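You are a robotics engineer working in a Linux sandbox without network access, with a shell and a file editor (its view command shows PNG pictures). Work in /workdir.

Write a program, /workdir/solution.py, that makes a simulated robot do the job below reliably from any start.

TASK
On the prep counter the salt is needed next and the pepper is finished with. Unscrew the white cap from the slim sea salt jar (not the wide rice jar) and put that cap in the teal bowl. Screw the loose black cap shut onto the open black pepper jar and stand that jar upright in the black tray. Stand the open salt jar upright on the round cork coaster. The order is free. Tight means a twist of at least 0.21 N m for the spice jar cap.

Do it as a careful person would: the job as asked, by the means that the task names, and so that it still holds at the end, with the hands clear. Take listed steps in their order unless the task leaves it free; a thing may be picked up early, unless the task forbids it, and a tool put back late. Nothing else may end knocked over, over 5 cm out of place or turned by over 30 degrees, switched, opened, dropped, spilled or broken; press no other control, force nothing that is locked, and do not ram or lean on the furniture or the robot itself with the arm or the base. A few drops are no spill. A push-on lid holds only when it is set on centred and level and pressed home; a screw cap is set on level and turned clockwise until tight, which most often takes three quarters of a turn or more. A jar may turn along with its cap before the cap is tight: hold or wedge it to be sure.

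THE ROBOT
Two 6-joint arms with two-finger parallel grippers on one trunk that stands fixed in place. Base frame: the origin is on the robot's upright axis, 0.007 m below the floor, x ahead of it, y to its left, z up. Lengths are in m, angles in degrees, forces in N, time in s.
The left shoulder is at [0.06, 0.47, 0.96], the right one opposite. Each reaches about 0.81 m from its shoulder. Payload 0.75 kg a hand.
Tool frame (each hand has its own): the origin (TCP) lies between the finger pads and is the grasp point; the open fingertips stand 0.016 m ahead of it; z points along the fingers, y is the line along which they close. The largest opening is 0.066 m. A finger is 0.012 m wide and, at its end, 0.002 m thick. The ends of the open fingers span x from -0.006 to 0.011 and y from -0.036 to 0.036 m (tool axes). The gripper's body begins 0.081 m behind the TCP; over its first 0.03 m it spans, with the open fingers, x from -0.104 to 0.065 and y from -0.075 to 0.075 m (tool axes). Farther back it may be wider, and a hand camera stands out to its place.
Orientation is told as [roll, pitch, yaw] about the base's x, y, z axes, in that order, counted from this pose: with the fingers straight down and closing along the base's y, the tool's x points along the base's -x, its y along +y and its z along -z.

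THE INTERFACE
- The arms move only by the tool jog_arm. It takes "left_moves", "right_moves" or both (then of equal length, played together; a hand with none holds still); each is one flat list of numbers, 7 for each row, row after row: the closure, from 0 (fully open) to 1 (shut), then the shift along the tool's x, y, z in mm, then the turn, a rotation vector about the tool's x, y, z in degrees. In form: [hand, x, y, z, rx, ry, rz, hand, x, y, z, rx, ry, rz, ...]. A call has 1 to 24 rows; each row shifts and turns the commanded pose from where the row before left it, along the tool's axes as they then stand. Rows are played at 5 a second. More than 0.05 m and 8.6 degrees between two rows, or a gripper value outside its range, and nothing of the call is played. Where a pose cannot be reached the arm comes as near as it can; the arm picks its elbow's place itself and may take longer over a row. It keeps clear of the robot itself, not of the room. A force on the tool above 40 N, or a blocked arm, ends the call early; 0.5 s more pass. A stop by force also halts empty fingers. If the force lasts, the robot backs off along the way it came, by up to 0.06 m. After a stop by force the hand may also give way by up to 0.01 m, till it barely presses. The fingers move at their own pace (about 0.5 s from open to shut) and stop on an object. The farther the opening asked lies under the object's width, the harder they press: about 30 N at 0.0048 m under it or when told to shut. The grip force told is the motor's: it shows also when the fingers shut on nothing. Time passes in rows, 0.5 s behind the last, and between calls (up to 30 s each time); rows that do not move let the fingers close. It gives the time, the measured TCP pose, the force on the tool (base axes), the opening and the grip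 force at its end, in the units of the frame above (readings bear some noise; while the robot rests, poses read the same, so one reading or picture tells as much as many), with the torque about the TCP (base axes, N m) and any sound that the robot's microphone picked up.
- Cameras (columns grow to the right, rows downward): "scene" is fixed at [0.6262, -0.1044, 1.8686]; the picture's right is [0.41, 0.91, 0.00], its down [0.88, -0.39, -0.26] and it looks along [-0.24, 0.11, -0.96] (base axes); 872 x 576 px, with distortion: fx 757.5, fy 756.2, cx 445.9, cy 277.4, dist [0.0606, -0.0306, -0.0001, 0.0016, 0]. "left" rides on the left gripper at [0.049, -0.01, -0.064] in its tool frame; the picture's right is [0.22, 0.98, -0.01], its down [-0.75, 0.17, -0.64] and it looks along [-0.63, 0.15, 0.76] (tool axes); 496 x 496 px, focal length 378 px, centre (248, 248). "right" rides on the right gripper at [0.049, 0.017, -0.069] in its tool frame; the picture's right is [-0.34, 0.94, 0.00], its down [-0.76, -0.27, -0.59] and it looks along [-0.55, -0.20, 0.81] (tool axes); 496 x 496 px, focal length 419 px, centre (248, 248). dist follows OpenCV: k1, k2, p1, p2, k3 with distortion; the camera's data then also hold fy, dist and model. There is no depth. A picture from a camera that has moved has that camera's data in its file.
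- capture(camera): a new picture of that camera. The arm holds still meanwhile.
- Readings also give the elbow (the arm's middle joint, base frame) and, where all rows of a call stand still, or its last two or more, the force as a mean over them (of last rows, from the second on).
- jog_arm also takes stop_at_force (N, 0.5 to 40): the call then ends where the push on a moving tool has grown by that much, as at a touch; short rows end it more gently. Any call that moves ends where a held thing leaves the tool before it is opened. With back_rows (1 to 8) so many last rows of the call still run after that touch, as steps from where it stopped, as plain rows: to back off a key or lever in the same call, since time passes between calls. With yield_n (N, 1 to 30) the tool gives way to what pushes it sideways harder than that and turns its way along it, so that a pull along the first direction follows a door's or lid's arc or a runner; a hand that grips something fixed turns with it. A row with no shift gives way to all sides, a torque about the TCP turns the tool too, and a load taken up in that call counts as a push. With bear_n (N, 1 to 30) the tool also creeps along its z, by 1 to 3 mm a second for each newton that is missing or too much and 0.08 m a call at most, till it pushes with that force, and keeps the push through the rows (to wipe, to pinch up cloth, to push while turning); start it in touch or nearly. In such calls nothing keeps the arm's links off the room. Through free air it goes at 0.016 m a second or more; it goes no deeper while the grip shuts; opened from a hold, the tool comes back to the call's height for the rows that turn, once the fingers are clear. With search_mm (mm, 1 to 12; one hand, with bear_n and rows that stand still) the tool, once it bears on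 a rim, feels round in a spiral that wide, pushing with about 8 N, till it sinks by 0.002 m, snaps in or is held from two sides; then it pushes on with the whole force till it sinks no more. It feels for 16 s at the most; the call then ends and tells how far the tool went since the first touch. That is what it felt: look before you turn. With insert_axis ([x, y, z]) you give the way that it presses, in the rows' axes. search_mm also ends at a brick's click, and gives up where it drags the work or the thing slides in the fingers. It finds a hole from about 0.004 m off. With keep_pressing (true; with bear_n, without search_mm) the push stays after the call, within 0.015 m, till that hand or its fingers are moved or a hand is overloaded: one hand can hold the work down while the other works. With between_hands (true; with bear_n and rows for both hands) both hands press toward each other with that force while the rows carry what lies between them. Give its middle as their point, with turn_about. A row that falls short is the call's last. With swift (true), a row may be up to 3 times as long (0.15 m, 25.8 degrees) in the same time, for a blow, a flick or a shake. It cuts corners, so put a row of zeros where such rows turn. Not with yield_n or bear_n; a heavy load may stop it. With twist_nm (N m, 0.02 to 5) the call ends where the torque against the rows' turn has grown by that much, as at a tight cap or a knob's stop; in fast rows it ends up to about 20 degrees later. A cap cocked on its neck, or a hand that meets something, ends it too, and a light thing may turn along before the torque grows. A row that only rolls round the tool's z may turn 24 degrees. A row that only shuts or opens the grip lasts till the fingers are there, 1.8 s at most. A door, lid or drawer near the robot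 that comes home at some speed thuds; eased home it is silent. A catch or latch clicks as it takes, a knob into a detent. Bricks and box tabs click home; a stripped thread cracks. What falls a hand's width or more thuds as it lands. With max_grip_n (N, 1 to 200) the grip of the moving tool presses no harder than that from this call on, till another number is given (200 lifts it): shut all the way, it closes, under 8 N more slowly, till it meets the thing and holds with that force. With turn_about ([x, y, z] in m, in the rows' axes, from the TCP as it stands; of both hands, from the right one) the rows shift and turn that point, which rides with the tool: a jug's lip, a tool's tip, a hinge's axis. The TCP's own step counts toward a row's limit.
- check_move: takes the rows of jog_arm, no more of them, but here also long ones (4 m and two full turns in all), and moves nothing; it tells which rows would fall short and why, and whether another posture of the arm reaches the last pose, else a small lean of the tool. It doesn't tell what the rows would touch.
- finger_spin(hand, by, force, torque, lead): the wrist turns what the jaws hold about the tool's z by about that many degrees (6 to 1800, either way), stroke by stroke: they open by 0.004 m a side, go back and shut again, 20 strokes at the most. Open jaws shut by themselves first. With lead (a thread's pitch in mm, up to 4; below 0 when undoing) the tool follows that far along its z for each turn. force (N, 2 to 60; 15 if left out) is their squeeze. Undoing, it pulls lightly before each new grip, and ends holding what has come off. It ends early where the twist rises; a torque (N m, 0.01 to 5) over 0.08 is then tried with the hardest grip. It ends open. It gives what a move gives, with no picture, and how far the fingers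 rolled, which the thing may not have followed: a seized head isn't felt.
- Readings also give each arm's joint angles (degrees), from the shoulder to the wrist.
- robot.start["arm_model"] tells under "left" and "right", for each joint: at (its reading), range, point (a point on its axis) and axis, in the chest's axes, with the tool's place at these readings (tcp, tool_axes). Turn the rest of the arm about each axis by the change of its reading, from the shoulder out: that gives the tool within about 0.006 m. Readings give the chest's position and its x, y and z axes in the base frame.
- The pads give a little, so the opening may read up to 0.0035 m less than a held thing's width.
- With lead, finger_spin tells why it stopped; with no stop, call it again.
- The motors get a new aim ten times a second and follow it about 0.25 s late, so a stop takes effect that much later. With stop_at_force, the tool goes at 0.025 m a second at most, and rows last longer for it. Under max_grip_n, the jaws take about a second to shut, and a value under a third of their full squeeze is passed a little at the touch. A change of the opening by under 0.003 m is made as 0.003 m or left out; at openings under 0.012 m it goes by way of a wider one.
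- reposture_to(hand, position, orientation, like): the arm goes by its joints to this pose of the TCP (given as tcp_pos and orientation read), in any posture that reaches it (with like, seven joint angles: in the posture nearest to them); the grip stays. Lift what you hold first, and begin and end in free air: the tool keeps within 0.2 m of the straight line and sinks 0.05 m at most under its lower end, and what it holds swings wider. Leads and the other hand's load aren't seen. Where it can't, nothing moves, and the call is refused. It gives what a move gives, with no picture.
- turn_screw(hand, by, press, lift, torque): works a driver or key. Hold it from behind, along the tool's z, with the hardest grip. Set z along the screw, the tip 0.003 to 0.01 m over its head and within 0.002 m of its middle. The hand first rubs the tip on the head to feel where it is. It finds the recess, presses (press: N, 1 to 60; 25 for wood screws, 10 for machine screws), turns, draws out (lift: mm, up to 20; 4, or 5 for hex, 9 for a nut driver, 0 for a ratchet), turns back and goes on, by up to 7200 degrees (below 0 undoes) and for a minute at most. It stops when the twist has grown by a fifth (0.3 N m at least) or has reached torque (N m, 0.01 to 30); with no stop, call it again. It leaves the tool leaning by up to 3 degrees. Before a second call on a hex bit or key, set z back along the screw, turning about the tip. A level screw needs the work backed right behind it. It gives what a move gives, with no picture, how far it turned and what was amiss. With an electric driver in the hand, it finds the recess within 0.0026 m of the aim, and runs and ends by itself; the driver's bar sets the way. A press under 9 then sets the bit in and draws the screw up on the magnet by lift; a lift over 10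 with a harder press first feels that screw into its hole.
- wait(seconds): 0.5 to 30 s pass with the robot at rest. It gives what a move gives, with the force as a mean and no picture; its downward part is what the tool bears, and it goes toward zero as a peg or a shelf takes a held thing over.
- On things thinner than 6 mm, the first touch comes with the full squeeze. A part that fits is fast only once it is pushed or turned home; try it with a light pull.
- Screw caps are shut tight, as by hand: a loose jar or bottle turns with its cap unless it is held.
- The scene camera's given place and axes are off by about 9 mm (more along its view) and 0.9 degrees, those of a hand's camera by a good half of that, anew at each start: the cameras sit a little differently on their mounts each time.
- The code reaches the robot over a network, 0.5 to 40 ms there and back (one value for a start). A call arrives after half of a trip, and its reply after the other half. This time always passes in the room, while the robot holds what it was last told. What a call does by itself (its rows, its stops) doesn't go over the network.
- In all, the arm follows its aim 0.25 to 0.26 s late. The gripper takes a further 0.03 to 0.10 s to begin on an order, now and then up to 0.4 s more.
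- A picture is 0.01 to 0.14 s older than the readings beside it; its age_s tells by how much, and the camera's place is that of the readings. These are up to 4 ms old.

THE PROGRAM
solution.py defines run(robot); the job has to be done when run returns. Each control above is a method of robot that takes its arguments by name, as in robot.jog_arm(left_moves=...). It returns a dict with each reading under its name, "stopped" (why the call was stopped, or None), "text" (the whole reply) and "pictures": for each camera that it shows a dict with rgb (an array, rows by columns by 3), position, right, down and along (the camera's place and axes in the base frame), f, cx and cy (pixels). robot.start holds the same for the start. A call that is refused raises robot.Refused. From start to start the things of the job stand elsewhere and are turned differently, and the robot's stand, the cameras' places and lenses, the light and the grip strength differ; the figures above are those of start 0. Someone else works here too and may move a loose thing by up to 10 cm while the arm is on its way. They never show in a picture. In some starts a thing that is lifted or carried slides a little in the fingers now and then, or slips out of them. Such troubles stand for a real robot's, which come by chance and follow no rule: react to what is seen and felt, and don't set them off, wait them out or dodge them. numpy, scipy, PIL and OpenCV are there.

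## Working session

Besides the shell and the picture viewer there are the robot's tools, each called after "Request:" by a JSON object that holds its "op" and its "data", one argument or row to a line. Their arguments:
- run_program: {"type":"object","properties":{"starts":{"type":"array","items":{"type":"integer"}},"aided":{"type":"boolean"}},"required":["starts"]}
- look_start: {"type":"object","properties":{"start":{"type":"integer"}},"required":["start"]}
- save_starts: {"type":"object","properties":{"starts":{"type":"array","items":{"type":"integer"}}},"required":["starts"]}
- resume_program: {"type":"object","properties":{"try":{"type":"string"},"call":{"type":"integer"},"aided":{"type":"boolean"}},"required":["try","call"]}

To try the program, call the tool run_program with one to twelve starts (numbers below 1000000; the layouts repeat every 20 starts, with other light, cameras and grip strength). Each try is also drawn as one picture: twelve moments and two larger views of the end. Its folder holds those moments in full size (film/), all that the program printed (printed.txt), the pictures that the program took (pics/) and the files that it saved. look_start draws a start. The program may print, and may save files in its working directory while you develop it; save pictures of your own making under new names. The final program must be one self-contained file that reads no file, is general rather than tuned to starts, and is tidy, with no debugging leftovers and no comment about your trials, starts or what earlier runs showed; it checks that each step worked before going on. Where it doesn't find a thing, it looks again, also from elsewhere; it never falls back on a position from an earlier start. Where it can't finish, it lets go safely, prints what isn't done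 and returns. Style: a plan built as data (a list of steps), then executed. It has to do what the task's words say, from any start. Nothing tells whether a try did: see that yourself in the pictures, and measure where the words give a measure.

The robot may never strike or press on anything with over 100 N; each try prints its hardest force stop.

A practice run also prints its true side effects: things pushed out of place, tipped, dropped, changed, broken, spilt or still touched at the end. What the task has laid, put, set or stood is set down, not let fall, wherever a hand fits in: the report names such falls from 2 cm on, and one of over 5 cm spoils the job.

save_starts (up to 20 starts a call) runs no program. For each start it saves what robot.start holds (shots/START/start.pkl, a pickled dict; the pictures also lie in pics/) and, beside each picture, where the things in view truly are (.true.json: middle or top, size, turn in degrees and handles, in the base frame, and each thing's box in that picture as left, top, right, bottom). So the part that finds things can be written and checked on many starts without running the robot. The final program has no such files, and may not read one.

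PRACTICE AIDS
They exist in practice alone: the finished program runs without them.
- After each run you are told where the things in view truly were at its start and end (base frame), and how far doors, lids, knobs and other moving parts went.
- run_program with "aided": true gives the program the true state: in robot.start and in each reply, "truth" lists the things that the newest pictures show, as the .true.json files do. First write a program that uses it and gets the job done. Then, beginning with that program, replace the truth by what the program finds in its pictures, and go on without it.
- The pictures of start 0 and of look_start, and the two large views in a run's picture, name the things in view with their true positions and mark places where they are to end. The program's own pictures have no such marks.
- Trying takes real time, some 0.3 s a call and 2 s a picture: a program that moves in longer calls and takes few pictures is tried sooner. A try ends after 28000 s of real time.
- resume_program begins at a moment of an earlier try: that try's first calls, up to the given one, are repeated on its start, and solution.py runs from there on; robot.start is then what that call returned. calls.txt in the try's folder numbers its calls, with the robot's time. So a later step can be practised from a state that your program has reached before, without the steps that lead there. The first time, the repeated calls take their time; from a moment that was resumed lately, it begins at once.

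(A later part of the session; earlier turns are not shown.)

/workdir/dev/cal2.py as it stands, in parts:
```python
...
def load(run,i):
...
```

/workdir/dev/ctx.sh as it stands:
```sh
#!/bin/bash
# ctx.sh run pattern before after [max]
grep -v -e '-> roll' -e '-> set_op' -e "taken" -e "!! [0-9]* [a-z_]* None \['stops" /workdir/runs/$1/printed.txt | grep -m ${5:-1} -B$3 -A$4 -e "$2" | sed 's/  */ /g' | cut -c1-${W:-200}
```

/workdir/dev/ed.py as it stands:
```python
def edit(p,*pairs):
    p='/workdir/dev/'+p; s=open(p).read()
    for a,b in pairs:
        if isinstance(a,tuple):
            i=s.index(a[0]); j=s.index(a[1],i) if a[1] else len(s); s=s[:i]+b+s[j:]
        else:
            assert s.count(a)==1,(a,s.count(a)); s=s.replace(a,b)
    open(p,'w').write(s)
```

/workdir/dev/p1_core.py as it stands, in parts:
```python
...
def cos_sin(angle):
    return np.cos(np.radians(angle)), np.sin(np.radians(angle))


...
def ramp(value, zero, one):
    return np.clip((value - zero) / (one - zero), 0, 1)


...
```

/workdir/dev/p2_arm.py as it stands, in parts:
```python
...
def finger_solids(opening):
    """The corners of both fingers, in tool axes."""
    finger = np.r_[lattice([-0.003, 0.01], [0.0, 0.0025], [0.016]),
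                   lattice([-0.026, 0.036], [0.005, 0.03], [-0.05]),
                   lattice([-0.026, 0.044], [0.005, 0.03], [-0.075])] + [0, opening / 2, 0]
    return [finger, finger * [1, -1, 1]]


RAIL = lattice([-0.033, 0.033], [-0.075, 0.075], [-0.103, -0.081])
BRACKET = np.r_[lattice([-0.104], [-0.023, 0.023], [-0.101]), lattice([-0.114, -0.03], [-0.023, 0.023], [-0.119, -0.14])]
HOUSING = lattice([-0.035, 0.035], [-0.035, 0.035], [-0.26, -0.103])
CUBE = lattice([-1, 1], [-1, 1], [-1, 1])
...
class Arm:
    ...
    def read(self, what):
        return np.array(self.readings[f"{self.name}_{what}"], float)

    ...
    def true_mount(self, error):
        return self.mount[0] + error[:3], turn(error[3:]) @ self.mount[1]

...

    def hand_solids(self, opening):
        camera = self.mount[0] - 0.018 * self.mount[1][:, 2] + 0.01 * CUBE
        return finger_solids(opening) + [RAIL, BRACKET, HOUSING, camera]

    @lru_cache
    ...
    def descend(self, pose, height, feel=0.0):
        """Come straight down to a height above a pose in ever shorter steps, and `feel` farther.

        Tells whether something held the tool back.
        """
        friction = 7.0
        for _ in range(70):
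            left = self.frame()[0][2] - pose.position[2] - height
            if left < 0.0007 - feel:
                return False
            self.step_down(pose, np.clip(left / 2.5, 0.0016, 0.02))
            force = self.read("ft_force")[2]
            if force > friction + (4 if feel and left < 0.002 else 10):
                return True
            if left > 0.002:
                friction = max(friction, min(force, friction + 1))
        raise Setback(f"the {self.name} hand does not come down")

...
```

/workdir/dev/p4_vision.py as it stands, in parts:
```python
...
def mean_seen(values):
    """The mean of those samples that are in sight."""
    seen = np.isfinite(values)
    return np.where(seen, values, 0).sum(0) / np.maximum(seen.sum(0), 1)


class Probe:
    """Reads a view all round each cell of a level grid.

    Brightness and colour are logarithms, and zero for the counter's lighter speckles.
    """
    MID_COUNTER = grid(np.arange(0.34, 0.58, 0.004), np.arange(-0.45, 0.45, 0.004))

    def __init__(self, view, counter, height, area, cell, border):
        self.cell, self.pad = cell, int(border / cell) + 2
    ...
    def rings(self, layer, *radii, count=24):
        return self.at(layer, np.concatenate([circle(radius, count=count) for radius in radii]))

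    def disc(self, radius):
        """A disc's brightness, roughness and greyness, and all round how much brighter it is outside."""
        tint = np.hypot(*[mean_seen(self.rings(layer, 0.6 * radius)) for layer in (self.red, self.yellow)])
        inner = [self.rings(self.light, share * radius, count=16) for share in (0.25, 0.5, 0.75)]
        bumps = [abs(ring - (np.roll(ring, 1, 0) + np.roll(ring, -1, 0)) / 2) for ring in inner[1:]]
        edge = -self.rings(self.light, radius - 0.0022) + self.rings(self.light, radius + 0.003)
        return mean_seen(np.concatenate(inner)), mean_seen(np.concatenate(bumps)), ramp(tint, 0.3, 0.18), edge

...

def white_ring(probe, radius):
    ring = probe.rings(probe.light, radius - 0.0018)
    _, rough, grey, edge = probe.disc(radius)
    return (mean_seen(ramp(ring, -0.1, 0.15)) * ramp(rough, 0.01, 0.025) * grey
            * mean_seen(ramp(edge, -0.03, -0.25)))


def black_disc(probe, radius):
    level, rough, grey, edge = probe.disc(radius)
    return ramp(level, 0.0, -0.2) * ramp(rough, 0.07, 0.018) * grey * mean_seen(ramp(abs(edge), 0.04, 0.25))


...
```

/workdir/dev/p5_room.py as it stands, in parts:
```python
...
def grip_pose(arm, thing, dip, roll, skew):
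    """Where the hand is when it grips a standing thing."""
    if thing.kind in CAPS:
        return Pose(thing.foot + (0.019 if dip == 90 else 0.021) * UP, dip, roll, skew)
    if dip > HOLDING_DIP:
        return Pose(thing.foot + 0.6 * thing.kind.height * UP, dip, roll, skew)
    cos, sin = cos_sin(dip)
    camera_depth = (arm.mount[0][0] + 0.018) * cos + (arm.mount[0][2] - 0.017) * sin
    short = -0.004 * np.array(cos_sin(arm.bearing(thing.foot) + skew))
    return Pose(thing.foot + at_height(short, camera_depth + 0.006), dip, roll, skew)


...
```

```bash
cd /workdir && python - <<'E'
exec(open('/workdir/dev/ed.py').read())
edit('p4_vision.py',(('def white_ring(','def black_disc('),'''def white_ring(probe, radius):
    ring = probe.rings(probe.light, radius - 0.0018)
    groove = np.fmin(*[probe.rings(probe.light, radius - inset) for inset in (0.005, 0.0065)]) - ring
    *_, grey, edge = probe.disc(radius)
    return (mean_seen(ramp(ring, -0.3, 0.0)) * ramp(roughness(ring), 0.12, 0.06) * grey
            * mean_seen(ramp(edge, -0.02, -0.15)) * mean_seen(ramp(groove, -0.02, -0.12)))


'''),
('''class Probe:''','''def roughness(ring):
    """How far a ring's samples stand out from their neighbours; a soft shadow adds little to it."""
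    return mean_seen(abs(ring - (np.roll(ring, 1, 0) + np.roll(ring, -1, 0)) / 2))


class Probe:'''),
('''        bumps = [abs(ring - (np.roll(ring, 1, 0) + np.roll(ring, -1, 0)) / 2) for ring in inner[1:]]
''','''        rough = (roughness(inner[1]) + roughness(inner[2])) / 2
'''),
('mean_seen(np.concatenate(bumps)), ramp','rough, ramp'))
E
python dev/b2.py; grep CAL runs/026_start30/printed.txt | python -c "
import sys,numpy as np
np.set_printoptions(precision=4,suppress=True)
c=eval(sys.stdin.read()[4:]); print(c[0]); 
for a in c[2]: print([np.array(x) for x in a])
"; W=150 dev/ctx.sh 026_start30 '!! [0-9]* [a-z_]* [^N]' 28 2 1
```

```text
white cap 428 [0.95 0.97 0.97 0.98 0.98 0.98] [1. 1.] | part 0 [] | false [0.54 0.54 0.54 0.55 0.55]
black cap 144 [0.73 0.74 0.74 0.79 0.8  0.8 ] [0.86 0.94] | part 25 [0.75 0.82 0.86 0.88 0.9  0.91] | false [0.56 0.58 0.6  0.62 0.62]
salt jar 42 [0.97 0.97 0.97 0.97 0.98 0.99] [0.98 1.  ] | part 14 [0.6  0.74 0.75 0.94 0.99 1.  ] | false [0.28 0.31 0.34 0.38 0.4 ]
open salt jar 373 [0.46 0.48 0.49 0.54 0.56 0.56] [0.8  0.89] | part 18 [0.49 0.74 0.83 0.84 0.84 0.85] | false [0.3  0.31 0.31 0.31 0.32]
shut pepper jar 43 [0.57 0.57 0.61 0.65 0.66 0.74] [0.68 0.96] | part 9 [0.69 0.74 0.82 0.84 0.92 0.96] | false [0.5  0.51 0.51 0.53 0.6 ]
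pepper jar 222 [0.75 0.76 0.76 0.76 0.76 0.77] [0.79 0.95] | part 40 [0.89 0.9  0.91 0.92 0.92 0.93] | false [1. 1. 1. 1. 1.]
0.8982205432102438
[array([ 0.9973,  0.1434,  0.2561, -3.3174,  1.4337, -1.6639]), array([-0.0038,  0.0071,  0.0005,  0.2013,  0.3849, -0.3055]), array([0.0051, 0.0039, 0.0004])]
[array([ 0.4517, -0.246 ,  0.3964, -1.4278, -0.9905, -1.4623]), array([ 0.0134, -0.0011, -0.0168,  0.26  ,  0.6178, -0.5277]), array([-0.0016,  0.0029, -0.0001])]
 descend left 1.6 1.6 [-0.9 0.1 1.5] -0.4 [-4. 4. 8.5]
 descend left 1.6 1.6 [-0.9 -0.1 1.5] -0.4 [-5.2 8.5 9.3]
 descend left 1.6 2.0 [-0.5 -0.3 1.9] -0.6 [-2.7 2.9 9.7]
 descend left 1.6 1.7 [-0.4 -0.5 2.1] -0.7 [-6. 12.1 11.6]
 descend left 1.6 1.6 [-0.3 -0.4 2.1] -0.7 [-6.2 13.1 12.7]
 descend left 1.6 1.8 [-0.3 -0.6 2.3] -0.9 [-3.5 3. 12.7]
 descend left 1.6 1.8 [-0.2 -0.7 2.5] -1.0 [-3.7 5.2 15.6]
 descend left 1.6 1.9 [-0.1 -0.9 2.8] -1.2 [-4.1 7. 14.7]
 descend left 1.6 1.9 [ 0.1 -1.3 3.1] -1.5 [-2.8 2.2 15.7]
 descend left 1.6 1.6 [ 0.1 -1.3 3.1] -1.5 [-5. 6. 16.]
 descend left 1.6 2.3 [ 1.3 -0.6 3.9] -2.1 [-3.4 2.1 17. ]
 descend left 1.6 1.9 [ 1.3 -0.6 4.2] -2.3 [-4.4 4.8 17.4]
 descend left 1.7 1.8 [ 1.4 -0.5 4.3] -2.4 [-4.9 11.9 18.2]
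 descend left 1.7 2.0 [ 0.9 -0.9 4.6] -2.5 [-2.6 5.5 18.1]
 descend left 1.8 1.8 [ 0.9 -0.9 4.6] -2.5 [-4.1 8.8 20. ]
 descend left 1.8 2.1 [ 1. -1. 4.8] -2.7 [-3. 7.3 20.4]
 descend left 1.9 2.2 [ 1. -1.1 5.1] -2.9 [-4. 9. 21.1]
 descend left 2.0 2.5 [ 1.2 -1.1 5.5] -3.1 [-3.6 8. 21.1]
 descend left 2.2 2.9 [ 1.2 -1.1 6.2] -3.5 [-2. 6.2 22.4]
 descend left 2.5 2.9 [ 1.2 -1.2 6.6] -3.7 [-4.1 10.3 23.7]
 descend left 2.7 3.1 [ 1.4 -1.5 7.1] -4.0 [-4.5 12.9 25.6]
 descend left 2.8 3.0 [ 1.3 -1.4 7.3] -4.2 [-4.6 14. 27.5]
 descend left 2.9 4.2 [ 1.2 -2.1 8.6] -5.1 [-4.4 16.5 28.7]
 descend left 3.4 3.7 [ 1.3 -1.9 8.8] -5.2 [-6.7 19.8 31.2]
 descend left 3.5 4.3 [ 1.1 -2.6 9.6] -5.8 [-3.1 11.1 30.4]
 descend left 3.8 4.6 [ 1. -2.5 10.4] -6.2 [-2.4 7.9 32.3]
 descend left 4.1 4.5 [ 0.9 -2.5 10.7] -6.5 [-3.9 12.2 34.1]
 descend left 4.3 5.8 [ 0.7 -2.6 12.2] -7.4 [-3.9 12.9 35.5]
 !! 391 jog_arm stopped in row 2 (left hand): the force on the tool passed its limit at 40 N (the readings are from after the stop); the commanded pos
Could not set the black cap on the pepper jar: the left arm fell short: stopped in row 2 (left hand): the force on the tool passed its limit at 40 N (
#391 t447 .recover 
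```

```bash
cd /workdir && python - <<'E'
exec(open('/workdir/dev/ed.py').read())
edit('p2_arm.py',('''    def hand_solids(self, opening):
        camera = self.mount[0] - 0.018 * self.mount[1][:, 2] + 0.01 * CUBE
        return finger_solids(opening) + [RAIL, BRACKET, HOUSING, camera]
''','''    def hand_solids(self, opening):
        lens, axes = self.true_mount(self.mount_error)
        return finger_solids(opening) + [RAIL, BRACKET, HOUSING, lens - 0.018 * axes[:, 2] + 0.01 * CUBE]
'''),
('''(4 if feel and left < 0.002 else 10)''','''(4 if left < 0.002 else 10)'''),
('min(force, friction + 1))','min(force, friction + 1, 12))'))
edit('p5_room.py',('''    cos, sin = cos_sin(dip)
    camera_depth = (arm.mount[0][0] + 0.018) * cos + (arm.mount[0][2] - 0.017) * sin
''','''    lens = arm.true_mount(arm.mount_error)[0]
    camera_depth = np.dot([lens[0] + 0.018, lens[2] - 0.017], cos_sin(dip))
'''))
E
W=170 dev/ctx.sh 026_start28 '!! [0-9]* [a-z_]* [^N]' 16 8 3
```

```text
 descend left 1.6 0.1 [-0.2 0.2 10.5] 0.3 [-15.6 10.2 -1. ]
 descend left 1.6 2.1 [ 0.4 -0.5 11.1] -0.1 [-4.2 2. 5.3]
 descend left 1.6 -0.5 [ 0.7 -0.6 9. ] 0.0 [-17.9 11.2 -2.8]
 descend left 1.6 1.4 [ 0.4 -0.4 8.8] -0.1 [ 6.6 -4.1 6.5]
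 descend left 1.6 -1.2 [ 0.2 -0. 5.9] 0.2 [-13.1 8.7 -1.3]
 descend left 1.6 1.6 [0.1 0.1 5.9] -0.0 [ 2.5 -1. 5.5]
 descend left 1.6 0.1 [ 0. -0.1 4.4] 0.1 [-2. 1.2 4.4]
 descend left 1.6 0.3 [-0.1 0.2 3.1] 0.0 [ 6.5 -3.7 5.7]
 descend left 1.6 -0.0 [-0.3 0.2 1.5] 0.1 [ 6.2 -2.4 7.1]
 descend left 1.6 0.4 [-0.4 0.1 0.3] 0.0 [ 7. -4. 6.2]
 -> descend False
 err [-0.4 0.1 0. ] [ 0. 0. -0.3] F [ 7. -4. 6.2] T [ 0.17 0.38 -0.02] w 37.5 
#244 t281 left.set_opening 0.046
 err [-0.5 0.4 -5.7] [ 0.4 0.5 -0.3] F [-14. 9.9 -0.5] T [-0.07 0.04 -0.03] w 46.5 
#245 t282 .clear_hands 
 #245 t282 left.glide P([ 634.8 133.1 1088.7] 44/0/0)
 !! 246 jog_arm stopped in row 3 (left hand): the force on the tool passed its limit at 40 N (the readings are from after the stop); the commanded pose is now the measure
Could not put the white cap in the bowl: the left arm fell short: stopped in row 3 (left hand): the force on the tool passed its limit at 40 N (the readings are from afte
#246 t283 .clear_hands open salt jar coaster
 #246 t283 left.glide P([ 635.3 132.7 1088.7] 44/0/0)
 !! 247 jog_arm stopped in row 5 (left hand): the force on the tool passed its limit at 40 N (the readings are from after the stop); the commanded pose is now the measure
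Could not stand the open salt jar on the coaster: the left arm fell short: stopped in row 5 (left hand): the force on the tool passed its limit at 40 N (the readings are 
#247 t284 .recover 
 #247 t284 .clear_hands 
 #247 t284 left.glide P([ 635.1 132.8 1088.7] 44/0/0)
 !! 248 jog_arm stopped in row 4 (left hand): the force on the tool passed its limit at 40 N (the readings are from after the stop); the commanded pose is now the measure
Could not stand the open salt jar on the coaster: the left arm fell short: stopped in row 4 (left hand): the force on the tool passed its limit at 40 N (the readings are 
#248 t286 .recover 
 #248 t286 .clear_hands 
 #248 t286 left.glide P([ 635.6 132.5 1088.7] 43/0/0)
 err [ 1.6 -1.5 -14.4] [ 0.7 1.1 -0.2] F [-0.5 0.5 -8.1] T [ 0. -0.15 0. ] w 46.5 
 #249 t290 left.glide P([ 635.6 132.5 1088.7] 43/0/0)
 err [-0.1 -0.2 2.1] [-0.3 -0.1 0.2] F [11.6 -6.8 -1.6] T [0.15 0.41 0. ] w 46.5 
 #250 t290 left.swing P([ 300. 470.1 1150. ] 90/0/0)
```

```bash
cd /workdir && W=170 dev/ctx.sh 026_start21 '!! [0-9]* [a-z_]* [^N]' 9 10 1; echo; W=260 dev/ctx.sh 026_start23 'Could' 7 5 3
```

```text
 descend left 1.6 2.1 [ 0.1 -0.2 5.5] -0.5 [-8.8 6.2 2.5]
 descend left 1.6 -3.0 [ 1. -0.2 1. ] 0.2 [-11.9 10.2 -0.1]
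 descend left 1.6 0.2 [ 1. -0.3 -0.4] -0.3 [12.3 -9.1 7.4]
 -> descend False
 err [ 1. -0.3 0. ] [ 0.1 -0.4 -0.1] F [12.3 -9.1 7.4] T [ 0.3 0.36 -0.03] w 37.5 
#221 t265 left.set_opening 0.046
 err [ 0.7 -1. 0.3] [-0.2 -0.2 -0.1] F [-14. 11. -2.1] T [-0.2 -0.4 0.01] w 46.5 
#222 t266 .clear_hands 
 #222 t266 left.glide P([ 611.1 37.2 1089.9] 34/0/0)
 !! 223 jog_arm stopped in row 3 (left hand): the force on the tool passed its limit at 40 N (the readings are from after the stop); the commanded pose is now the measure
Could not put the white cap in the bowl: the left arm fell short: stopped in row 3 (left hand): the force on the tool passed its limit at 40 N (the readings are from afte
#223 t267 .clear_hands open salt jar coaster
 #223 t267 left.glide P([ 611.6 36.7 1089.9] 33/0/0)
 err [ -0.1 -2.3 -13.1] [ 0.6 0.9 -0.2] F [ 2.2 -2.5 -5. ] T [0.37 0.33 0.04] w 46.5 
 #224 t271 left.glide P([ 611.6 36.7 1089.9] 33/0/0)
 err [-0.2 -1.1 -0.3] [ 0. -0.2 -0. ] F [-2.9 1.8 -7.8] T [0.07 0.23 0.01] w 46.5 
 #225 t272 left.swing P([ 300. 470. 1150.] 90/0/0)
 err [ 5.1 -0.7 -4.8] [-0. 1. -0.2] F [13. 0.1 8.7] T [ 0. -0.52 -0.09] w 46.5 
 #227 t275 right.set_opening 0.066
 err [ 1.4 0. -0.1] [-0.1 -0.5 0.4] F [-1.1 -1.1 -0.6] T [ 0.1 -0.34 -0.23] w 66.0 

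 #316 t360 left.set_opening 0.066
 !! 317 jog_arm None ["left hand out of reach, approached as far as the arm can: row 1 (row 1: the arm can't take that pose from this posture; short by 0.0 m and 3.0 degrees)"]
 err [-0.2 -0.5 -0.1] [-1. -1.6 0.9] F [ 0.7 1.1 -0.3] T [ 0. -0.06 -0.13] w 65.69999999999999 
#317 t362 .clear_hands 
 #317 t362 left.glide P([ 495.8 -98.3 1086.8] 24/0/20)
 err [ -9.1 -3.3 -54.7] [1.5 0.9 0. ] F [-6.8 14.2 -5.5] T [-0.22 -0.21 -0.25] w 65.69999999999999 
 #318 t366 left.glide P([ 495.8 -98.3 1086.8] 24/0/20)
Could not stand the open salt jar on the coaster: the left arm fell short: refused (row 1 steps farther than a row can; nothing moved).
#319 t366 .clear_hands pepper jar black cap
 #319 t366 left.glide P([ 486.7 -101.7 1086.8] 24/0/20)
 err [ 0.5 -0.3 -4. ] [0.1 0.4 0. ] F [-10.6 21.1 -7.9] T [-0.21 -0.28 -0.25] w 65.69999999999999 
 #320 t368 left.glide P([ 486.7 -101.7 1086.8] 24/0/20)
 err [1.6 1.1 0.8] [0. 0.1 0.4] F [-7.7 17.5 -5.3] T [-0.25 -0.06 -0.26] w 65.69999999999999 
```

```bash
cd /workdir && W=130 dev/ctx.sh 026_start23 '!! 317' 34 0 1; grep -n "out of reach" runs/026_*/printed.txt | cut -c1-260
```

```text
 #289 t335 left.glide P([461.4 -17.3 981.4] 24/0/20)
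 err [ 1.2 -0.5 3.5] [-0.1 -0.1 -0.1] F [ 4.9 -7.3 -6.2] T [ 0.03 -0.05 0.45] w 39.800000000000004 
 #290 t336 left.glide P([495.8 -98.3 981.4] 24/0/20)
 err [-1.8 0.1 4.2] [ 0.2 0.2 -0.1] F [-12. 22.4 0. ] T [-0.19 -0.17 -0.34] w 39.800000000000004 
 view 19 scene
 survey black cap [336. -64.] s0.86 e[-0.5 0.9]; pepper jar [ 381. -191.] s0.93 e[0.7 0.6]; coaster [496. -98.] s1.00 e[0.8 2.7]; 
 #292 t338 left.descend P([495.8 -98.3 963.4] 24/0/20) 0.004
 descend left 7.3 2.8 [-0.8 -0.2 17.7] 0.2 [-5. 7.6 3.1]
 descend left 5.5 3.9 [-0.4 -0.5 16.1] -0.2 [ 2.6 -4.3 4.9]
 descend left 4.9 0.3 [-0.5 -0.5 11.6] -0.2 [ 1.4 -4.4 4.8]
 descend left 3.0 0.1 [-0.5 -0.5 8.7] -0.2 [ 1.5 -4.9 4.8]
 descend left 1.9 -1.4 [-0.1 -0.6 5.4] -0.0 [ 0.1 -1.9 4.7]
 descend left 1.6 0.6 [ 0.5 -0.1 4.3] -0.2 [ 0.7 -4.3 4.5]
 descend left 1.6 -0.1 [0.7 0.1 2.6] -0.1 [ 1. -4. 4.9]
 descend left 1.6 -0.2 [0.6 0.7 0.8] -0.2 [ 1.4 -4.4 3.6]
 descend left 1.6 -0.0 [ 0.7 0.9 -0.9] -0.1 [ 2.4 -4.4 3.8]
 descend left 1.6 1.6 [ 0.9 0.9 -0.9] -0.2 [0. 0.4 4.9]
 descend left 1.6 1.6 [ 0.9 0.8 -0.9] -0.3 [-1.1 2.4 4.9]
 descend left 1.6 1.7 [ 0.7 0.6 -0.9] -0.5 [ 3.4 -3.5 5.7]
 descend left 1.6 1.6 [ 0.8 0.1 -0.9] -0.7 [-4.6 8.4 6.4]
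 descend left 1.6 1.6 [ 1. -0.1 -0.9] -0.9 [ 0.7 -0.4 7.2]
 descend left 1.6 1.7 [ 0.9 -0.2 -0.8] -1.0 [ 1.5 -3.6 7.2]
 descend left 1.6 1.6 [ 1. -0.4 -0.9] -1.1 [ 3.5 -2.9 8.2]
 descend left 1.6 1.7 [ 1.1 -0.6 -0.8] -1.3 [ 3.1 -3.3 8.7]
 descend left 1.6 1.4 [ 1.2 -0.7 -1. ] -1.7 [ 7. -12. 8.3]
 descend left 1.6 1.7 [ 1.1 -0.7 -0.9] -1.6 [ 6.1 -8. 9.3]
 descend left 1.6 1.7 [ 0.8 -0.6 -0.8] -1.6 [ 7.4 -4.9 9.9]
 descend left 1.6 1.6 [ 0.7 -0.5 -0.9] -1.8 [ 8.9 -9.8 10.3]
 descend left 1.6 1.3 [ 0.2 -0.2 -1.1] -1.7 [ 3.9 0.1 10.1]
 descend left 1.6 1.6 [-0. -0.2 -1.1] -1.8 [ 7.2 -6.4 10.4]
 descend left 1.6 1.6 [-0. -0.3 -1.2] -1.9 [ 7. -7.1 11.8]
 -> descend True
 err [-0. -0.3 0. ] [-1. -1.6 0.9] F [ 7. -7.1 11.8] T [-0.16 0.19 -0.28] w 39.800000000000004 
 #316 t360 left.set_opening 0.066
 !! 317 jog_arm None ["left hand out of reach, approached as far as the arm can: row 1 (row 1: the arm can't take that pose from t
runs/026_start20/printed.txt:490:  !! 292 jog_arm None ["left hand out of reach, approached as far as the arm can: row 1 (row 1: the arm can't take that pose from this posture; short by 0.0 m and 3.0 degrees)"]
runs/026_start23/printed.txt:526:  !! 317 jog_arm None ["left hand out of reach, approached as far as the arm can: row 1 (row 1: the arm can't take that pose from this posture; short by 0.0 m and 3.0 degrees)"]
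runs/026_start24/printed.txt:1053:  !! 579 jog_arm None ["right hand out of reach, approached as far as the arm can: row 1 (row 1: the arm can't take that pose from this posture; short by 0.0 m and 3.0 degrees)"]
```

```bash
cd /workdir && python - <<'E'
import glob,re
for f in sorted(glob.glob('runs/026_*/printed.txt')):
    L=[l for l in open(f).read().split('\n') if '-> set_op' not in l]
    for i,l in enumerate(L):
        if '-> descend' in l and 'set_opening 0.0' in L[i+2] and 'w 6' not in L[i+1] and 'w 5' not in L[i+1]:
            j=i-1;lost=0
            while 'descend' in L[j] and '.descend' not in L[j]:
                p=L[j].split(); 
                if float(p[3])<1.0: break
                lost+=float(p[3]); j-=1
            z=re.findall(r'\[([^\]]*)\]',L[i-1])[0].split()[-1]
            nxt=[x for x in L[i+3:i+9] if 'err' in x or '!!' in x][:3]
            s=lambda x:'OOR' if '!!' in x else 'z'+re.findall(r'\[([^\]]*)\]',x)[0].split()[-1]+' F'+re.findall(r'\[([^\]]*)\]',x)[2].split()[-1]
            print(f[-14:-12],L[i+2].split()[-1],L[i].split()[-1],'lost %.0f'%lost,'z',z,[s(x) for x in nxt])
E
```

```text
20 0.066 True lost 8 z 0.7 ['z-8.2 F5.3', 'z-2.4 F-8.4', 'z-5.9 F6.1']
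20 0.046 False lost 0 z -4.4 ['z0.5 F-4.2', 'z-4.1 F-7.2', 'z-1. F-8.3']
20 0.066 True lost 21 z -0.9 ['OOR', 'z0.9 F2.', 'z-43.3 F-8.5']
20 0.054 True lost 2 z 2.2 ['z-0.1 F-2.6', 'z-5.4 F-10.9', 'z0. F1.6']
20 0.066 True lost 40 z 12.6 ['z-27.2 F5.', 'z-4.1 F-10.2', 'z-0.8 F-8.2']
20 0.054 True lost 9 z 1.1 ['z-5.9 F6.3', 'z-8.1 F-1.7', 'z-4.2 F-8.5']
20 0.066 True lost 10 z -0.2 ['z-7.7 F6.5', 'z-2.9 F-8.5', 'z-8.6 F-7.']
21 0.066 True lost 9 z 0.4 ['z0.1 F2.9', 'z-15.9 F-0.3', 'z-1.7 F-4.3']
21 0.046 False lost 0 z -0.4 ['z0.3 F-2.1', 'OOR']
21 0.066 True lost 10 z -1. ['z0.1 F0.8', 'z-14.8 F-9.3', 'z-1.1 F-7.6']
21 0.054 True lost 3 z 0.3 ['z0. F0.7', 'z-4.1 F-8.2', 'z1. F-8.3']
21 0.066 True lost 6 z 0.3 ['z0.2 F0.8', 'z-8. F-8.8', 'z-0.3 F-8.5']
21 0.054 True lost 2 z 0.8 ['z-3.2 F6.4', 'z-3.4 F5.4', 'z-3.5 F7.4']
21 0.066 True lost 12 z 2.7 ['z-12.4 F3.6', 'z-2.5 F-10.4', 'z-9.6 F-10.7']
23 0.066 True lost 6 z 0.2 ['z-0.2 F0.6', 'z-6.6 F-9.2', 'z-1.3 F-6.2']
23 0.046 False lost 0 z -0.3 ['z-1.1 F6.1', 'z-5. F-6.', 'z6.5 F10.2']
23 0.066 True lost 24 z -1.2 ['OOR', 'z-0.1 F-0.3', 'z-54.7 F-5.5']
23 0.054 True lost 2 z -0.5 ['z-1.9 F6.8', 'z-3.6 F-10.7', 'z0.4 F-11.3']
23 0.054 True lost 0 z 1.8 ['z-1.6 F6.1', 'z-1.6 F5.5', 'z-1.9 F1.6']
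23 0.066 True lost 9 z 1.5 ['z-6.7 F4.3', 'z0.3 F-9.3', 'z-8.6 F-8.9']
24 0.066 True lost 10 z -0.7 ['z0.1 F0.8', 'z-15.9 F-8.2', 'z0.2 F-6.6']
24 0.046 False lost 0 z -2.8 ['z0. F2.9', 'z-0.7 F6.6', 'z-5.2 F3.1']
24 0.066 True lost 4 z 0.4 ['z0.7 F1.9', 'z-7.1 F-8.2', 'z1.7 F-8.']
24 0.054 True lost 2 z 0.5 ['z0. F1.', 'z-3.3 F-8.4', 'z-0.7 F-8.2']
24 0.066 True lost 8 z -0.4 ['z0. F0.3', 'z-9. F-8.7', 'z-1.2 F-6.6']
24 0.054 True lost 4 z 0.5 ['z-0.1 F6.4', 'z-1.3 F5.3', 'z-1.3 F3.6']
24 0.066 True lost 16 z -0.2 ['OOR', 'z0.7 F1.3', 'z-34.6 F-8.']
25 0.066 True lost 10 z 0.4 ['z-10.4 F2.7', 'z-9. F-8.3', 'z1.1 F-6.4']
25 0.046 False lost 0 z 0. ['z-0.5 F-3.6', 'z-3.2 F-9.', 'z5. F10.1']
25 0.066 True lost 9 z -0.8 ['z-9.4 F2.7', 'z-6.9 F-8.9', 'z0.5 F-4.2']
25 0.054 True lost 2 z 0.8 ['z-0.1 F-0.7', 'z-2.3 F-8.5', 'z-5.7 F5.5']
25 0.066 True lost 9 z 0.2 ['z-0.3 F-1.6', 'z-13.7 F-8.2', 'z-0.1 F-8.']
25 0.054 True lost 3 z 0.7 ['z-0.2 F5.2', 'z-4.6 F3.5', 'z-3.6 F-8.5']
25 0.066 True lost 6 z 0.4 ['z0. F0.', 'z-8.3 F-9.3', 'z-1.4 F-7.8']
26 0.066 True lost 7 z 0.9 ['z-7.2 F3.7', 'z-4.7 F-8.6', 'z1.3 F-6.7']
26 0.046 False lost 0 z -4. ['z0. F1.6', 'z-3.3 F-9.1', 'z6.1 F9.7']
26 0.066 True lost 14 z 0.3 ['z-14.3 F4.6', 'z-7.4 F-9.6', 'z3.5 F1.3']
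26 0.054 True lost 3 z 0.5 ['z-0.6 F13.7', 'z-3.7 F-6.5', 'z-0.3 F-9.9']
26 0.066 True lost 9 z 0.3 ['z-8.7 F5.9', 'z-2.6 F-9.', 'z-9.5 F-8.9']
26 0.054 True lost 3 z 0.3 ['z-3.2 F6.9', 'z-3.2 F7.2', 'z-3.4 F7.4']
27 0.066 True lost 9 z 1.3 ['z-8. F3.6', 'z-2.9 F-8.4', 'z-8.9 F-6.1']
27 0.046 False lost 0 z -0.5 ['z0.4 F4.6', 'z-4.4 F-8.', 'z2.6 F0.5']
27 0.066 True lost 74 z 20.1 ['z-45. F4.5', 'z-8.2 F-8.1', 'z-1.3 F-8.3']
27 0.054 True lost 4 z -0.1 ['z0.3 F-1.7', 'z-7.9 F-9.6', 'z-2.1 F-7.5']
27 0.054 True lost 12 z 1.4 ['z-7.4 F3.2', 'z-7.8 F2.1', 'z-4.7 F-5.4']
27 0.066 True lost 7 z 0.5 ['z-6.3 F6.1', 'z0.3 F-8.9', 'z-3.5 F-11.']
28 0.066 True lost 6 z 0.6 ['z-6.5 F4.1', 'z-1.7 F-10.', 'z-8.6 F-10.5']
28 0.046 False lost 0 z 0.3 ['z-5.7 F-0.5', 'OOR']
28 0.066 True lost 18 z 0.9 ['z-12.8 F5.5', 'z-7.6 F-8.7', 'z0.1 F-9.']
28 0.054 True lost 1 z 1. ['z-0.7 F6.2', 'z-2.6 F-10.7', 'z-4.7 F9.2']
28 0.066 True lost 10 z -1.5 ['z-10.5 F4.9', 'z-4.5 F-10.', 'z0.1 F-9.3']
28 0.054 True lost 2 z 0.9 ['z-1. F6.9', 'z-3.9 F4.9', 'z-1.2 F-10.3']
28 0.066 True lost 11 z 0.5 ['z-10.5 F3.5', 'z-3.4 F-8.9', 'z-0.6 F-8.5']
29 0.066 True lost 3 z 0.4 ['z0.2 F2.6', 'z-2.6 F-7.6', 'z-5.2 F6.4']
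29 0.046 False lost 0 z -2.2 ['z-2.3 F-3.', 'z0.7 F-4.7', 'z-5.5 F6.8']
29 0.066 True lost 5 z 2.8 ['z0.1 F1.3', 'z-6.3 F-7.1', 'z-1.2 F-4.9']
29 0.054 True lost 1 z 0.8 ['z0.2 F3.', 'z0. F-8.1', 'z-3.6 F-9.9']
29 0.066 True lost 8 z -1.1 ['z0.9 F2.6', 'z-7. F-8.7', 'z-0.9 F-5.6']
29 0.054 True lost 3 z 1. ['z-1.3 F4.3', 'z-2.5 F5.5', 'z-2.6 F3.6']
29 0.066 True lost 6 z -0.1 ['z0.1 F1.4', 'z-2.7 F-7.6', 'z-8.9 F-8.1']
30 0.046 False lost 0 z -0.9 ['z-2.1 F-3.9', 'z-3.9 F-6.3', 'z3.3 F-9.']
30 0.066 True lost 5 z -0. ['z-6.6 F2.4', 'z-6.7 F-10.', 'z-0.3 F-6.']
30 0.054 True lost 3 z 1.5 ['z-0.7 F17.2', 'z-6.2 F-10.9', 'z-1. F-10.3']
30 0.066 True lost 9 z 0.9 ['z-8. F6.2', 'z-1.3 F-11.3', 'z-9. F-10.2']
30 0.054 True lost 0 z 2. ['z-1.7 F7.8', 'z-1.7 F6.4', 'z-1.7 F6.7']
30 0.066 True lost 8 z 0.1 ['z-7.8 F4.3', 'z2.3 F-8.5', 'z-3.5 F-11.6']
```

```bash
cd /workdir && python - <<'E'
import glob,re
for f in ['runs/026_start20/printed.txt','runs/026_start27/printed.txt']:
    L=[l for l in open(f).read().split('\n') if '-> set_op' not in l]
    for i,l in enumerate(L):
        if '-> descend' in l and 'set_opening 0.066' in L[i+2] and ('-27.2' in L[i+3] or '-45.' in L[i+3]):
            j=i
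            while '.set_down' not in L[j]: j-=1
            k=0
            for x in L[j-3:i+14]:
                if ' descend ' in x and '->' not in x:
                    k+=1
                    if k>12 and k%4: continue
                x=re.sub(' +',' ',x)
                if 'survey' in x: x='survey '+';'.join(p for p in x.split(';') if 'pepper' in p or 'salt' in p)
                print(x[:170])
    print()
E
```

```text
 err [0.2 0.7 0. ] [0.1 0.1 0.2] F [3.4 4.1 7.1] T [-0.25 0.26 -0.29] w 65.9 
 #355 t416 right.set_opening 0
 err [ 0.4 0.6 -0.2] [0.1 0. 0.2] F [-2.1 -2.2 3. ] T [ 0.36 -0.05 0.2 ] w 44.3 
 #356 t418 .set_down right P([ 421.6 -149.4 967.1] 45/0/-20)
 #356 t418 .carry right P([ 421.6 -149.4 967.1] 45/0/-20)
 #356 t418 right.glide P([ 482.2 -184.1 987.1] 45/0/-20)
 err [-1.3 -3.3 -5.2] [-0.6 0.5 -0.7] F [ 3.5 1.4 -8.5] T [0.18 0.01 0.07] w 44.3 
 #357 t420 right.glide P([ 482.2 -184.1 987.1] 45/0/-20)
 err [-0. -0.7 -1.3] [-0. 0.4 -0.5] F [ 0.4 -0.8 -8.3] T [-0.05 0.21 -0.19] w 44.3 
 #358 t420 right.glide P([ 421.6 -149.4 987.1] 45/0/-20)
 err [0.1 2.4 5.3] [ 0.4 -0.5 0.7] F [12.4 12.7 0. ] T [-0.13 0.17 -0.17] w 44.3 
 view 28 scene
survey  pepper jar [ 421. -147.] s0.93 e[-0.3 -0.2]; open salt jar [541. -41.] s0.99 e[0.2 1.7]
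 #360 t422 right.descend P([ 421.6 -149.4 967.1] 45/0/-20) 0.004
 descend right 8.5 3.6 [-1. 1.1 20.3] -0.9 [ 9.2 11. 1.2]
 descend right 6.5 4.2 [-1.2 1.3 18. ] -1.4 [5.3 7.9 2.9]
 descend right 5.6 5.0 [-0. 0.9 17.4] -1.9 [ 1.2 -0.7 3.2]
 descend right 5.4 1.7 [ 0.6 -0.6 13.8] -2.0 [1.5 2.3 6.9]
 descend right 3.9 4.0 [ 1.1 -0.2 13.8] -2.4 [1.3 1.8 9.9]
 descend right 3.9 3.8 [ 1.4 0.4 13.7] -2.9 [ 2. 2.4 12. ]
 descend right 3.9 3.3 [ 1.6 1. 13.1] -3.3 [-1.5 -3.4 10.6]
 descend right 3.6 3.6 [ 1.7 1.2 13.1] -3.5 [ 4.9 4.2 17.2]
 descend right 3.6 3.5 [ 1.7 1.3 13. ] -3.8 [ 4. 2.3 18. ]
 descend right 3.6 3.5 [ 1.7 1.5 12.8] -4.0 [ 3.2 -4.4 18.3]
 descend right 3.5 3.3 [ 1.7 1.2 12.6] -4.3 [ 6.6 3.9 23.7]
 -> descend True
 err [1.7 1.2 0. ] [ 1.9 -3.9 1.4] F [ 6.6 3.9 23.7] T [-0.5 0.03 -0.31] w 44.0 
 #371 t433 right.set_opening 0.066
 err [ -6. 0.6 -27.2] [ 0.4 -0.9 1. ] F [2.3 1.8 5. ] T [ 0.04 -0.1 0.22] w 65.9 
 #372 t434 .clear_hands pepper jar
 #372 t434 right.glide P([ 421.6 -149.4 1090.3] 45/0/-20)
 err [-3.3 -1.4 -4.1] [-0.7 0.9 -0.2] F [ 0.3 -1. -10.2] T [ 0.19 -0.31 0.16] w 65.9 
 #373 t438 right.glide P([ 421.6 -149.4 1090.3] 45/0/-20)
 err [-0.8 -0.5 -0.8] [-0.1 0.2 0.2] F [-1.1 0.5 -8.2] T [-0.27 0.12 -0.16] w 65.9 
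 #374 t439 right.swing P([ 300. -470. 1150.] 90/0/0)
 err [ 3. 0.5 -9.4] [-0.3 1.9 0.2] F [ 0.2 1.1 -10.4] T [-0.13 -0.42 -0.08] w 65.9 
 view 29 scene
survey  pepper jar [ 423. -145.] s0.93 e[-0.3 2. ]; open salt jar [541. -41.] s0.99 e[0.2 1.6]; white cap [683. 190.] s0.99 e[-0.1 1.5] MOVED [pepper jar]
 #377 t441 .hover left pepper jar P([ 419.6 -142.4 954. ] 12/0/20) 0.066

 err [0.6 0. 0. ] [ 0.2 0.1 -0.5] F [4.4 6.9 4.5] T [-0.02 0.01 -0.01] w 65.9 
 #261 t303 right.set_opening 0
 err [-0.2 -0.8 -0.2] [-0.1 0.2 -0.3] F [-14.1 -19.2 -0.2] T [ 0.29 -0.07 -0.15] w 40.7 
#262 t304 .set_down right P([558.3 -88.5 958.7] 36/0/40) coaster
 #262 t304 .carry right P([558.3 -88.5 958.7] 36/0/40) coaster
 #262 t304 right.glide P([374.7 132.2 971.7] 36/0/40)
 err [ -1.5 -1.2 -10.5] [-0.6 0.6 0.2] F [-0.2 -0.6 -9.6] T [ 0.26 -0.11 -0.23] w 40.7 
 #263 t306 right.glide P([374.7 132.2 971.7] 36/0/40)
 err [-0. 0.1 2.8] [-0.1 -0.2 0. ] F [ 8.9 9.4 -6. ] T [-0.08 0.22 0.21] w 40.7 
 #264 t306 right.glide P([436.9 90.5 971.7] 36/0/40)
 err [2.4 1.9 1.9] [ 0.2 -0.5 -0.1] F [19.2 18.7 -1.9] T [-0.2 0.01 0.25] w 39.199999999999996 
 view 17 scene
survey  pepper jar [ 426. -134.] s1.00 e[1.4 2. ]; open salt jar [440. 93.] s1.00 e[-0.3 -0.5] TILT4
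 #266 t309 right.glide P([436.9 90.5 971.7] 36/0/40)
 err [0.9 0.4 3.4] [ 0.2 0. -0.5] F [24.3 23.2 -2.9] T [ 0.15 0.01 -0.14] w 39.199999999999996 
 #267 t310 right.glide P([489.6 41. 971.7] 36/0/40)
 err [-0.7 -0.7 1.9] [-0.2 -0.2 0.6] F [25.4 21.7 -0.8] T [-0.22 0.03 0.18] w 39.199999999999996 
 view 18 scene
survey  pepper jar [ 426. -134.] s1.00 e[1.4 2. ]; open salt jar [489. 41.] s1.00 e[ 0.1 -0.1] TILT3
 #269 t312 right.glide P([489.6 41. 986.6] 36/0/40)
 err [1. 0.5 3.1] [ 0.1 0.5 -0.1] F [-2.9 -1.7 -9.4] T [ 0.24 -0.11 -0.23] w 39.199999999999996 
 #270 t313 right.glide P([528.7 -19.8 986.6] 36/0/40)
 err [-0.9 1.5 3.6] [-0.1 -0.2 0.1] F [25. 17. -0.3] T [-0.24 0.13 0.2 ] w 39.199999999999996 
 view 19 scene
survey  pepper jar [ 426. -134.] s0.91 e[1.4 2. ]; open salt jar [528. -18.] s1.00 e[-1. -0.6] TILT3
 #272 t314 right.glide P([528.7 -19.8 996.3] 36/0/40)
 err [-1.7 -1. 0.3] [-0.3 0.4 -0.1] F [ -1.4 0.6 -10. ] T [ 0.19 -0.13 -0.26] w 39.199999999999996 
 #273 t316 right.glide P([558.3 -88.5 996.3] 36/0/40)
 err [-1.1 1. 4.5] [ 0.3 -0.5 -0.1] F [24.8 12.4 -0.9] T [-0.03 0.21 0.27] w 39.199999999999996 
 view 20 scene
survey  pepper jar [ 426. -134.] s0.98 e[1.3 1.8]; open salt jar [558. -86.] s1.00 e[-0.2 -0.5] TILT4
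 #275 t317 right.descend P([558.3 -88.5 958.7] 36/0/40) 0.004
 descend right 15.2 9.9 [-0.8 -0.8 36.8] 0.8 [16.9 8.6 1.1]
 descend right 13.1 12.9 [ 0.2 -0.1 36.6] -0.3 [7.2 4. 4.6]
 descend right 13.0 3.7 [ 0.8 -1.5 27.3] 0.3 [2.1 1.7 4.8]
 descend right 9.3 2.6 [ 1.8 -2.5 20.5] 0.3 [-2.3 -2.9 4. ]
 descend right 6.6 6.2 [ 2. -1.5 20.2] -0.0 [-17.2 -8.8 3.9]
 descend right 6.5 6.5 [ 2. 1. 20.2] -0.1 [-5.9 -4.3 9.6]
 descend right 6.5 6.4 [ 1.9 1.1 20.1] 0.2 [-9.3 -4.8 9. ]
 descend right 6.5 6.5 [ 1.5 1.3 20.2] 0.7 [-11.5 -6.5 10.9]
 descend right 6.5 6.4 [ 1.1 1. 20.1] 1.0 [-12.5 -6.8 15.4]
 descend right 6.5 6.4 [ 0.9 1.3 20.1] 1.5 [-15.5 -7.7 15.7]
 descend right 6.4 6.4 [ 0.9 1.4 20.1] 1.5 [-0.1 -2.3 23.6]
 -> descend True
 err [0.9 1.4 0. ] [-2.6 -1.1 -0.2] F [-0.1 -2.3 23.6] T [ 0.28 0.25 -0.06] w 39.199999999999996 
 #286 t328 right.set_opening 0.066
 err [ -3.3 -2.9 -45. ] [-6.4 1.8 1.2] F [1.1 0.2 4.5] T [ 0.11 -0.17 -0.27] w 65.9 
#287 t329 .clear_hands 
 #287 t329 right.glide P([ 558.3 -88.5 1081.2] 24/0/40)
 err [-1.5 0.9 -8.2] [-0.5 0.6 0. ] F [-1.8 0.5 -8.1] T [-0.1 -0.15 -0.27] w 65.9 
 #288 t332 right.glide P([ 558.3 -88.5 1081.2] 24/0/40)
 err [ 0.4 0.3 -1.3] [-0. 0. 0.1] F [-1.1 1.3 -8.3] T [-0.11 -0.22 -0.29] w 65.9 
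 #289 t333 right.swing P([ 300. -470.2 1150. ] 90/0/0)
 err [ 5.2 1. -5.3] [0.1 1.4 0.5] F [12.4 1.4 9.7] T [ 0.11 -0.28 0.06] w 65.9 
 view 21 scene
survey  pepper jar [ 426. -134.] s0.99 e[1.4 1.8]; open salt jar [565. -89.] s0.87 e[1.2 0.1]; white cap [676. 247.] s1.00 e[-0.4 0.7] MOVED [open salt jar]
#292 t336 .clear_hands pepper jar black cap
```

```bash
cd /workdir
cat > dev/b7.py <<'E'
import glob,re,numpy as np,pickle
D=[]
for f in sorted(glob.glob('/workdir/runs/02[56]_*/printed.txt')):
    cur=None
    for l in open(f):
        if '.descend P' in l: cur=[]; D.append((f[-14:-12],re.sub(' +',' ',l.strip()),cur))
        elif l.strip().startswith('descend') and cur is not None:
            p=l.split(); b=re.findall(r'\[([^\]]*)\]',l); cur.append((float(p[2]),float(p[3]),float(b[0].split()[2]),float(b[1].split()[2])))
print(len(D))
for F0 in (2,3,4):
    out=[]
    for s,h,c in D:
        acc=0;pf=0;best=(0,)
        for i,(st,lost,z,F) in enumerate(c):
            acc=acc+lost if (lost>.7*st and (pf>F0 or acc)) else 0; pf=F
            if z-min(x[2] for x in c[i:])>3: best=max(best,(round(acc,1),F,z,s,h[:75]))
        out.append(best)
    print(F0); [print('  ',o) for o in sorted(out)[::-1][:6]]
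for f in sorted(glob.glob('/workdir/runs/02[56]_*/log.pkl')):
    L=pickle.load(open(f,'rb')); o=[]
    for n in ('bowl','takeout tray','coaster'):
        P=np.array([t['centre'] for e in L for t in e['truth'] if t['name']==n and 'centre' in t]); o.append((np.ptp(P,axis=0)*1000).round().tolist())
    print(f[-10:-8],o)
E
python dev/b7.py; grep -h MOVED runs/02[56]_*/printed.txt | grep -o 'MOVED.*' | sort | uniq -c; grep -h -e '-> twist' runs/026_start2[0137]/printed.txt | sed 's/  */ /g;s/ 0\./ ./g' | cut -c1-150
```

```text
296
2
   (15.8, -0.8, 9.6, '27', '#434 t492 right.descend P([ 425.2 -134.4 1005.2] 90/42/0) 0')
   (13.5, -2.5, 11.2, '23', '#177 t199 left.descend P([ 392.4 146.8 1004.2] 90/-46/0) 0')
   (11.0, 6.8, 9.6, '25', '#539 t611 right.descend P([ 391.1 -146. 1006.1] 90/46/0) 0')
   (8.6, -1.9, 15.5, '26', '#187 t217 left.descend P([328.6 -1.6 999.2] 90/-59/0) 0')
   (8.1, -1.2, 10.3, '23', '#210 t239 left.descend P([ 392.4 146.8 1006.3] 90/-46/0) 0')
   (7.3, 7.6, 16.7, '26', '#201 t234 left.descend P([328.6 -1.6 999.9] 90/-59/0) 0')
3
   (13.5, -2.5, 11.2, '23', '#177 t199 left.descend P([ 392.4 146.8 1004.2] 90/-46/0) 0')
   (8.6, -1.9, 15.5, '26', '#187 t217 left.descend P([328.6 -1.6 999.2] 90/-59/0) 0')
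   (8.1, -1.2, 10.3, '23', '#210 t239 left.descend P([ 392.4 146.8 1006.3] 90/-46/0) 0')
   (7.5, 6.8, 9.6, '25', '#539 t611 right.descend P([ 391.1 -146. 1006.1] 90/46/0) 0')
   (7.3, 7.6, 16.7, '26', '#201 t234 left.descend P([328.6 -1.6 999.9] 90/-59/0) 0')
   (6.4, 5.6, 8.1, '28', '#510 t569 right.descend P([ 375.7 -131.4 1012.7] 90/50/0) 0')
4
   (13.5, -2.5, 11.2, '23', '#177 t199 left.descend P([ 392.4 146.8 1004.2] 90/-46/0) 0')
   (8.6, -1.9, 15.5, '26', '#187 t217 left.descend P([328.6 -1.6 999.2] 90/-59/0) 0')
   (8.1, -1.2, 10.3, '23', '#210 t239 left.descend P([ 392.4 146.8 1006.3] 90/-46/0) 0')
   (7.3, 7.6, 16.7, '26', '#201 t234 left.descend P([328.6 -1.6 999.9] 90/-59/0) 0')
   (6.4, 5.6, 8.1, '28', '#510 t569 right.descend P([ 375.7 -131.4 1012.7] 90/50/0) 0')
   (6.1, -1.4, 7.6, '30', '#140 t168 left.descend P([ 390.1 108.8 1002. ] 90/-48/0) 0')
11 [[0.0, 0.0, 0.0], [0.0, 0.0, 0.0], [0.0, 1.0, 0.0]]
t2 [[0.0, 0.0, 0.0], [0.0, 0.0, 0.0], [0.0, 0.0, 0.0]]
20 [[0.0, 0.0, 0.0], [0.0, 0.0, 0.0], [0.0, 0.0, 0.0]]
21 [[0.0, 0.0, 0.0], [0.0, 0.0, 0.0], [0.0, 0.0, 0.0]]
23 [[0.0, 0.0, 0.0], [0.0, 0.0, 0.0], [0.0, 0.0, 0.0]]
24 [[0.0, 0.0, 0.0], [0.0, 0.0, 0.0], [1.0, 0.0, 0.0]]
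25 [[0.0, 0.0, 0.0], [0.0, 0.0, 0.0], [0.0, 0.0, 0.0]]
26 [[0.0, 0.0, 0.0], [0.0, 0.0, 0.0], [0.0, 0.0, 0.0]]
27 [[0.0, 0.0, 0.0], [0.0, 0.0, 0.0], [1.0, 0.0, 0.0]]
28 [[0.0, 0.0, 1.0], [0.0, 0.0, 0.0], [0.0, 0.0, 0.0]]
29 [[0.0, 0.0, 0.0], [0.0, 0.0, 0.0], [0.0, 0.0, 0.0]]
30 [[0.0, 0.0, 0.0], [0.0, 0.0, 0.0], [0.0, 0.0, 0.0]]
      1 MOVED [open salt jar]
      1 MOVED [pepper jar]
     12 MOVED [white cap]
 -> twist [0 .42 .29 .23 .17 .01 .01 .03 0 .01 .03]
 -> twist [0 -0.01 .03 .02 .01 -0.02 0 -0.02 -0.03]
 -> twist [0 -0.04 -0.02 .02 -0.02 .02 -0.02 .02 .04]
 -> twist [0 .03 -0.04 -0.03 -0.02 0 .01 .02 .05]
 -> twist [0 .03 .21 .3 .35 .4 .37 .67]
 -> twist [0 .44 .32 .27 .18 -0.02 .02 .04 .06 .07 .08]
 -> twist [0 0 .05 -0.03 -0.01 0 .04 -0.03 -0.02]
 -> twist [0 .02 0 .02 .01 .02 .05 .02 -0.03]
 -> twist [0 .01 .01 -0.02 .01 -0.01 -0.01 -0.01 0]
 -> twist [0 .16 .29 .38 .35 .46]
 -> twist [0 .47 .42 .3 .24 .12 .01 .06 .05 .01 .04 .04]
 -> twist [0 .01 -0.02 -0.03 -0.05 .02 0 0 -0.03]
 -> twist [0 -0.01 0 0 .03 -0.01 0 -0.01 -0.01]
 -> twist [0 .02 -0.02 .01 .01 -0.03 -0.01 .01 .01]
 -> twist [0 .07 .23 .39 .36 .44]
 -> twist [0 .42 .4 .32 .22 .15 .04 .02 .03 .03 .03 -0.01]
 -> twist [0 -0.05 .01 -0.03 -0.01 .02 .02 .01 .02]
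 -> twist [0 -0.02 -0.02 .02 .01 .02 -0.03 -0.03 0]
 -> twist [0 .04 .05 -0.06 .04 .03 .02 0 .03]
 -> twist [0 .04 .04 .19 .36 .39 .37 .59]
```

```bash
cd /workdir && ls shots/20 shots/20/pics; python - <<'E'
import glob,pickle,json,numpy as np
for f in sorted(glob.glob('/workdir/runs/02[56]_*/log.pkl')):
    s=f.split('start')[1].split('/')[0]
    L=pickle.load(open(f,'rb')); T0=json.load(open(glob.glob(f'shots/{s}/**/*scene*true.json',recursive=True)[0]))
    T0=T0['things'] if isinstance(T0,dict) else T0
    o=[]
    for t in L[0]['truth']:
        if 'centre' in t:
            d=min([np.linalg.norm(np.subtract(t['centre'],u['centre'])) for u in T0 if u['name']==t['name'] and 'centre' in u]+[9])
            if d>.003: o.append((t['name'],t['size'],round(d,3)))
    print(s,o)
E
```

```text
shots/20:
pics
start.pkl

shots/20/pics:
000_left.json
000_left.png
000_left.true.json
000_right.json
000_right.png
000_right.true.json
000_scene.json
000_scene.png
000_scene.true.jsonTraceback (most recent call last):
  File "<stdin>", line 10, in <module>
KeyError: 'size'
```

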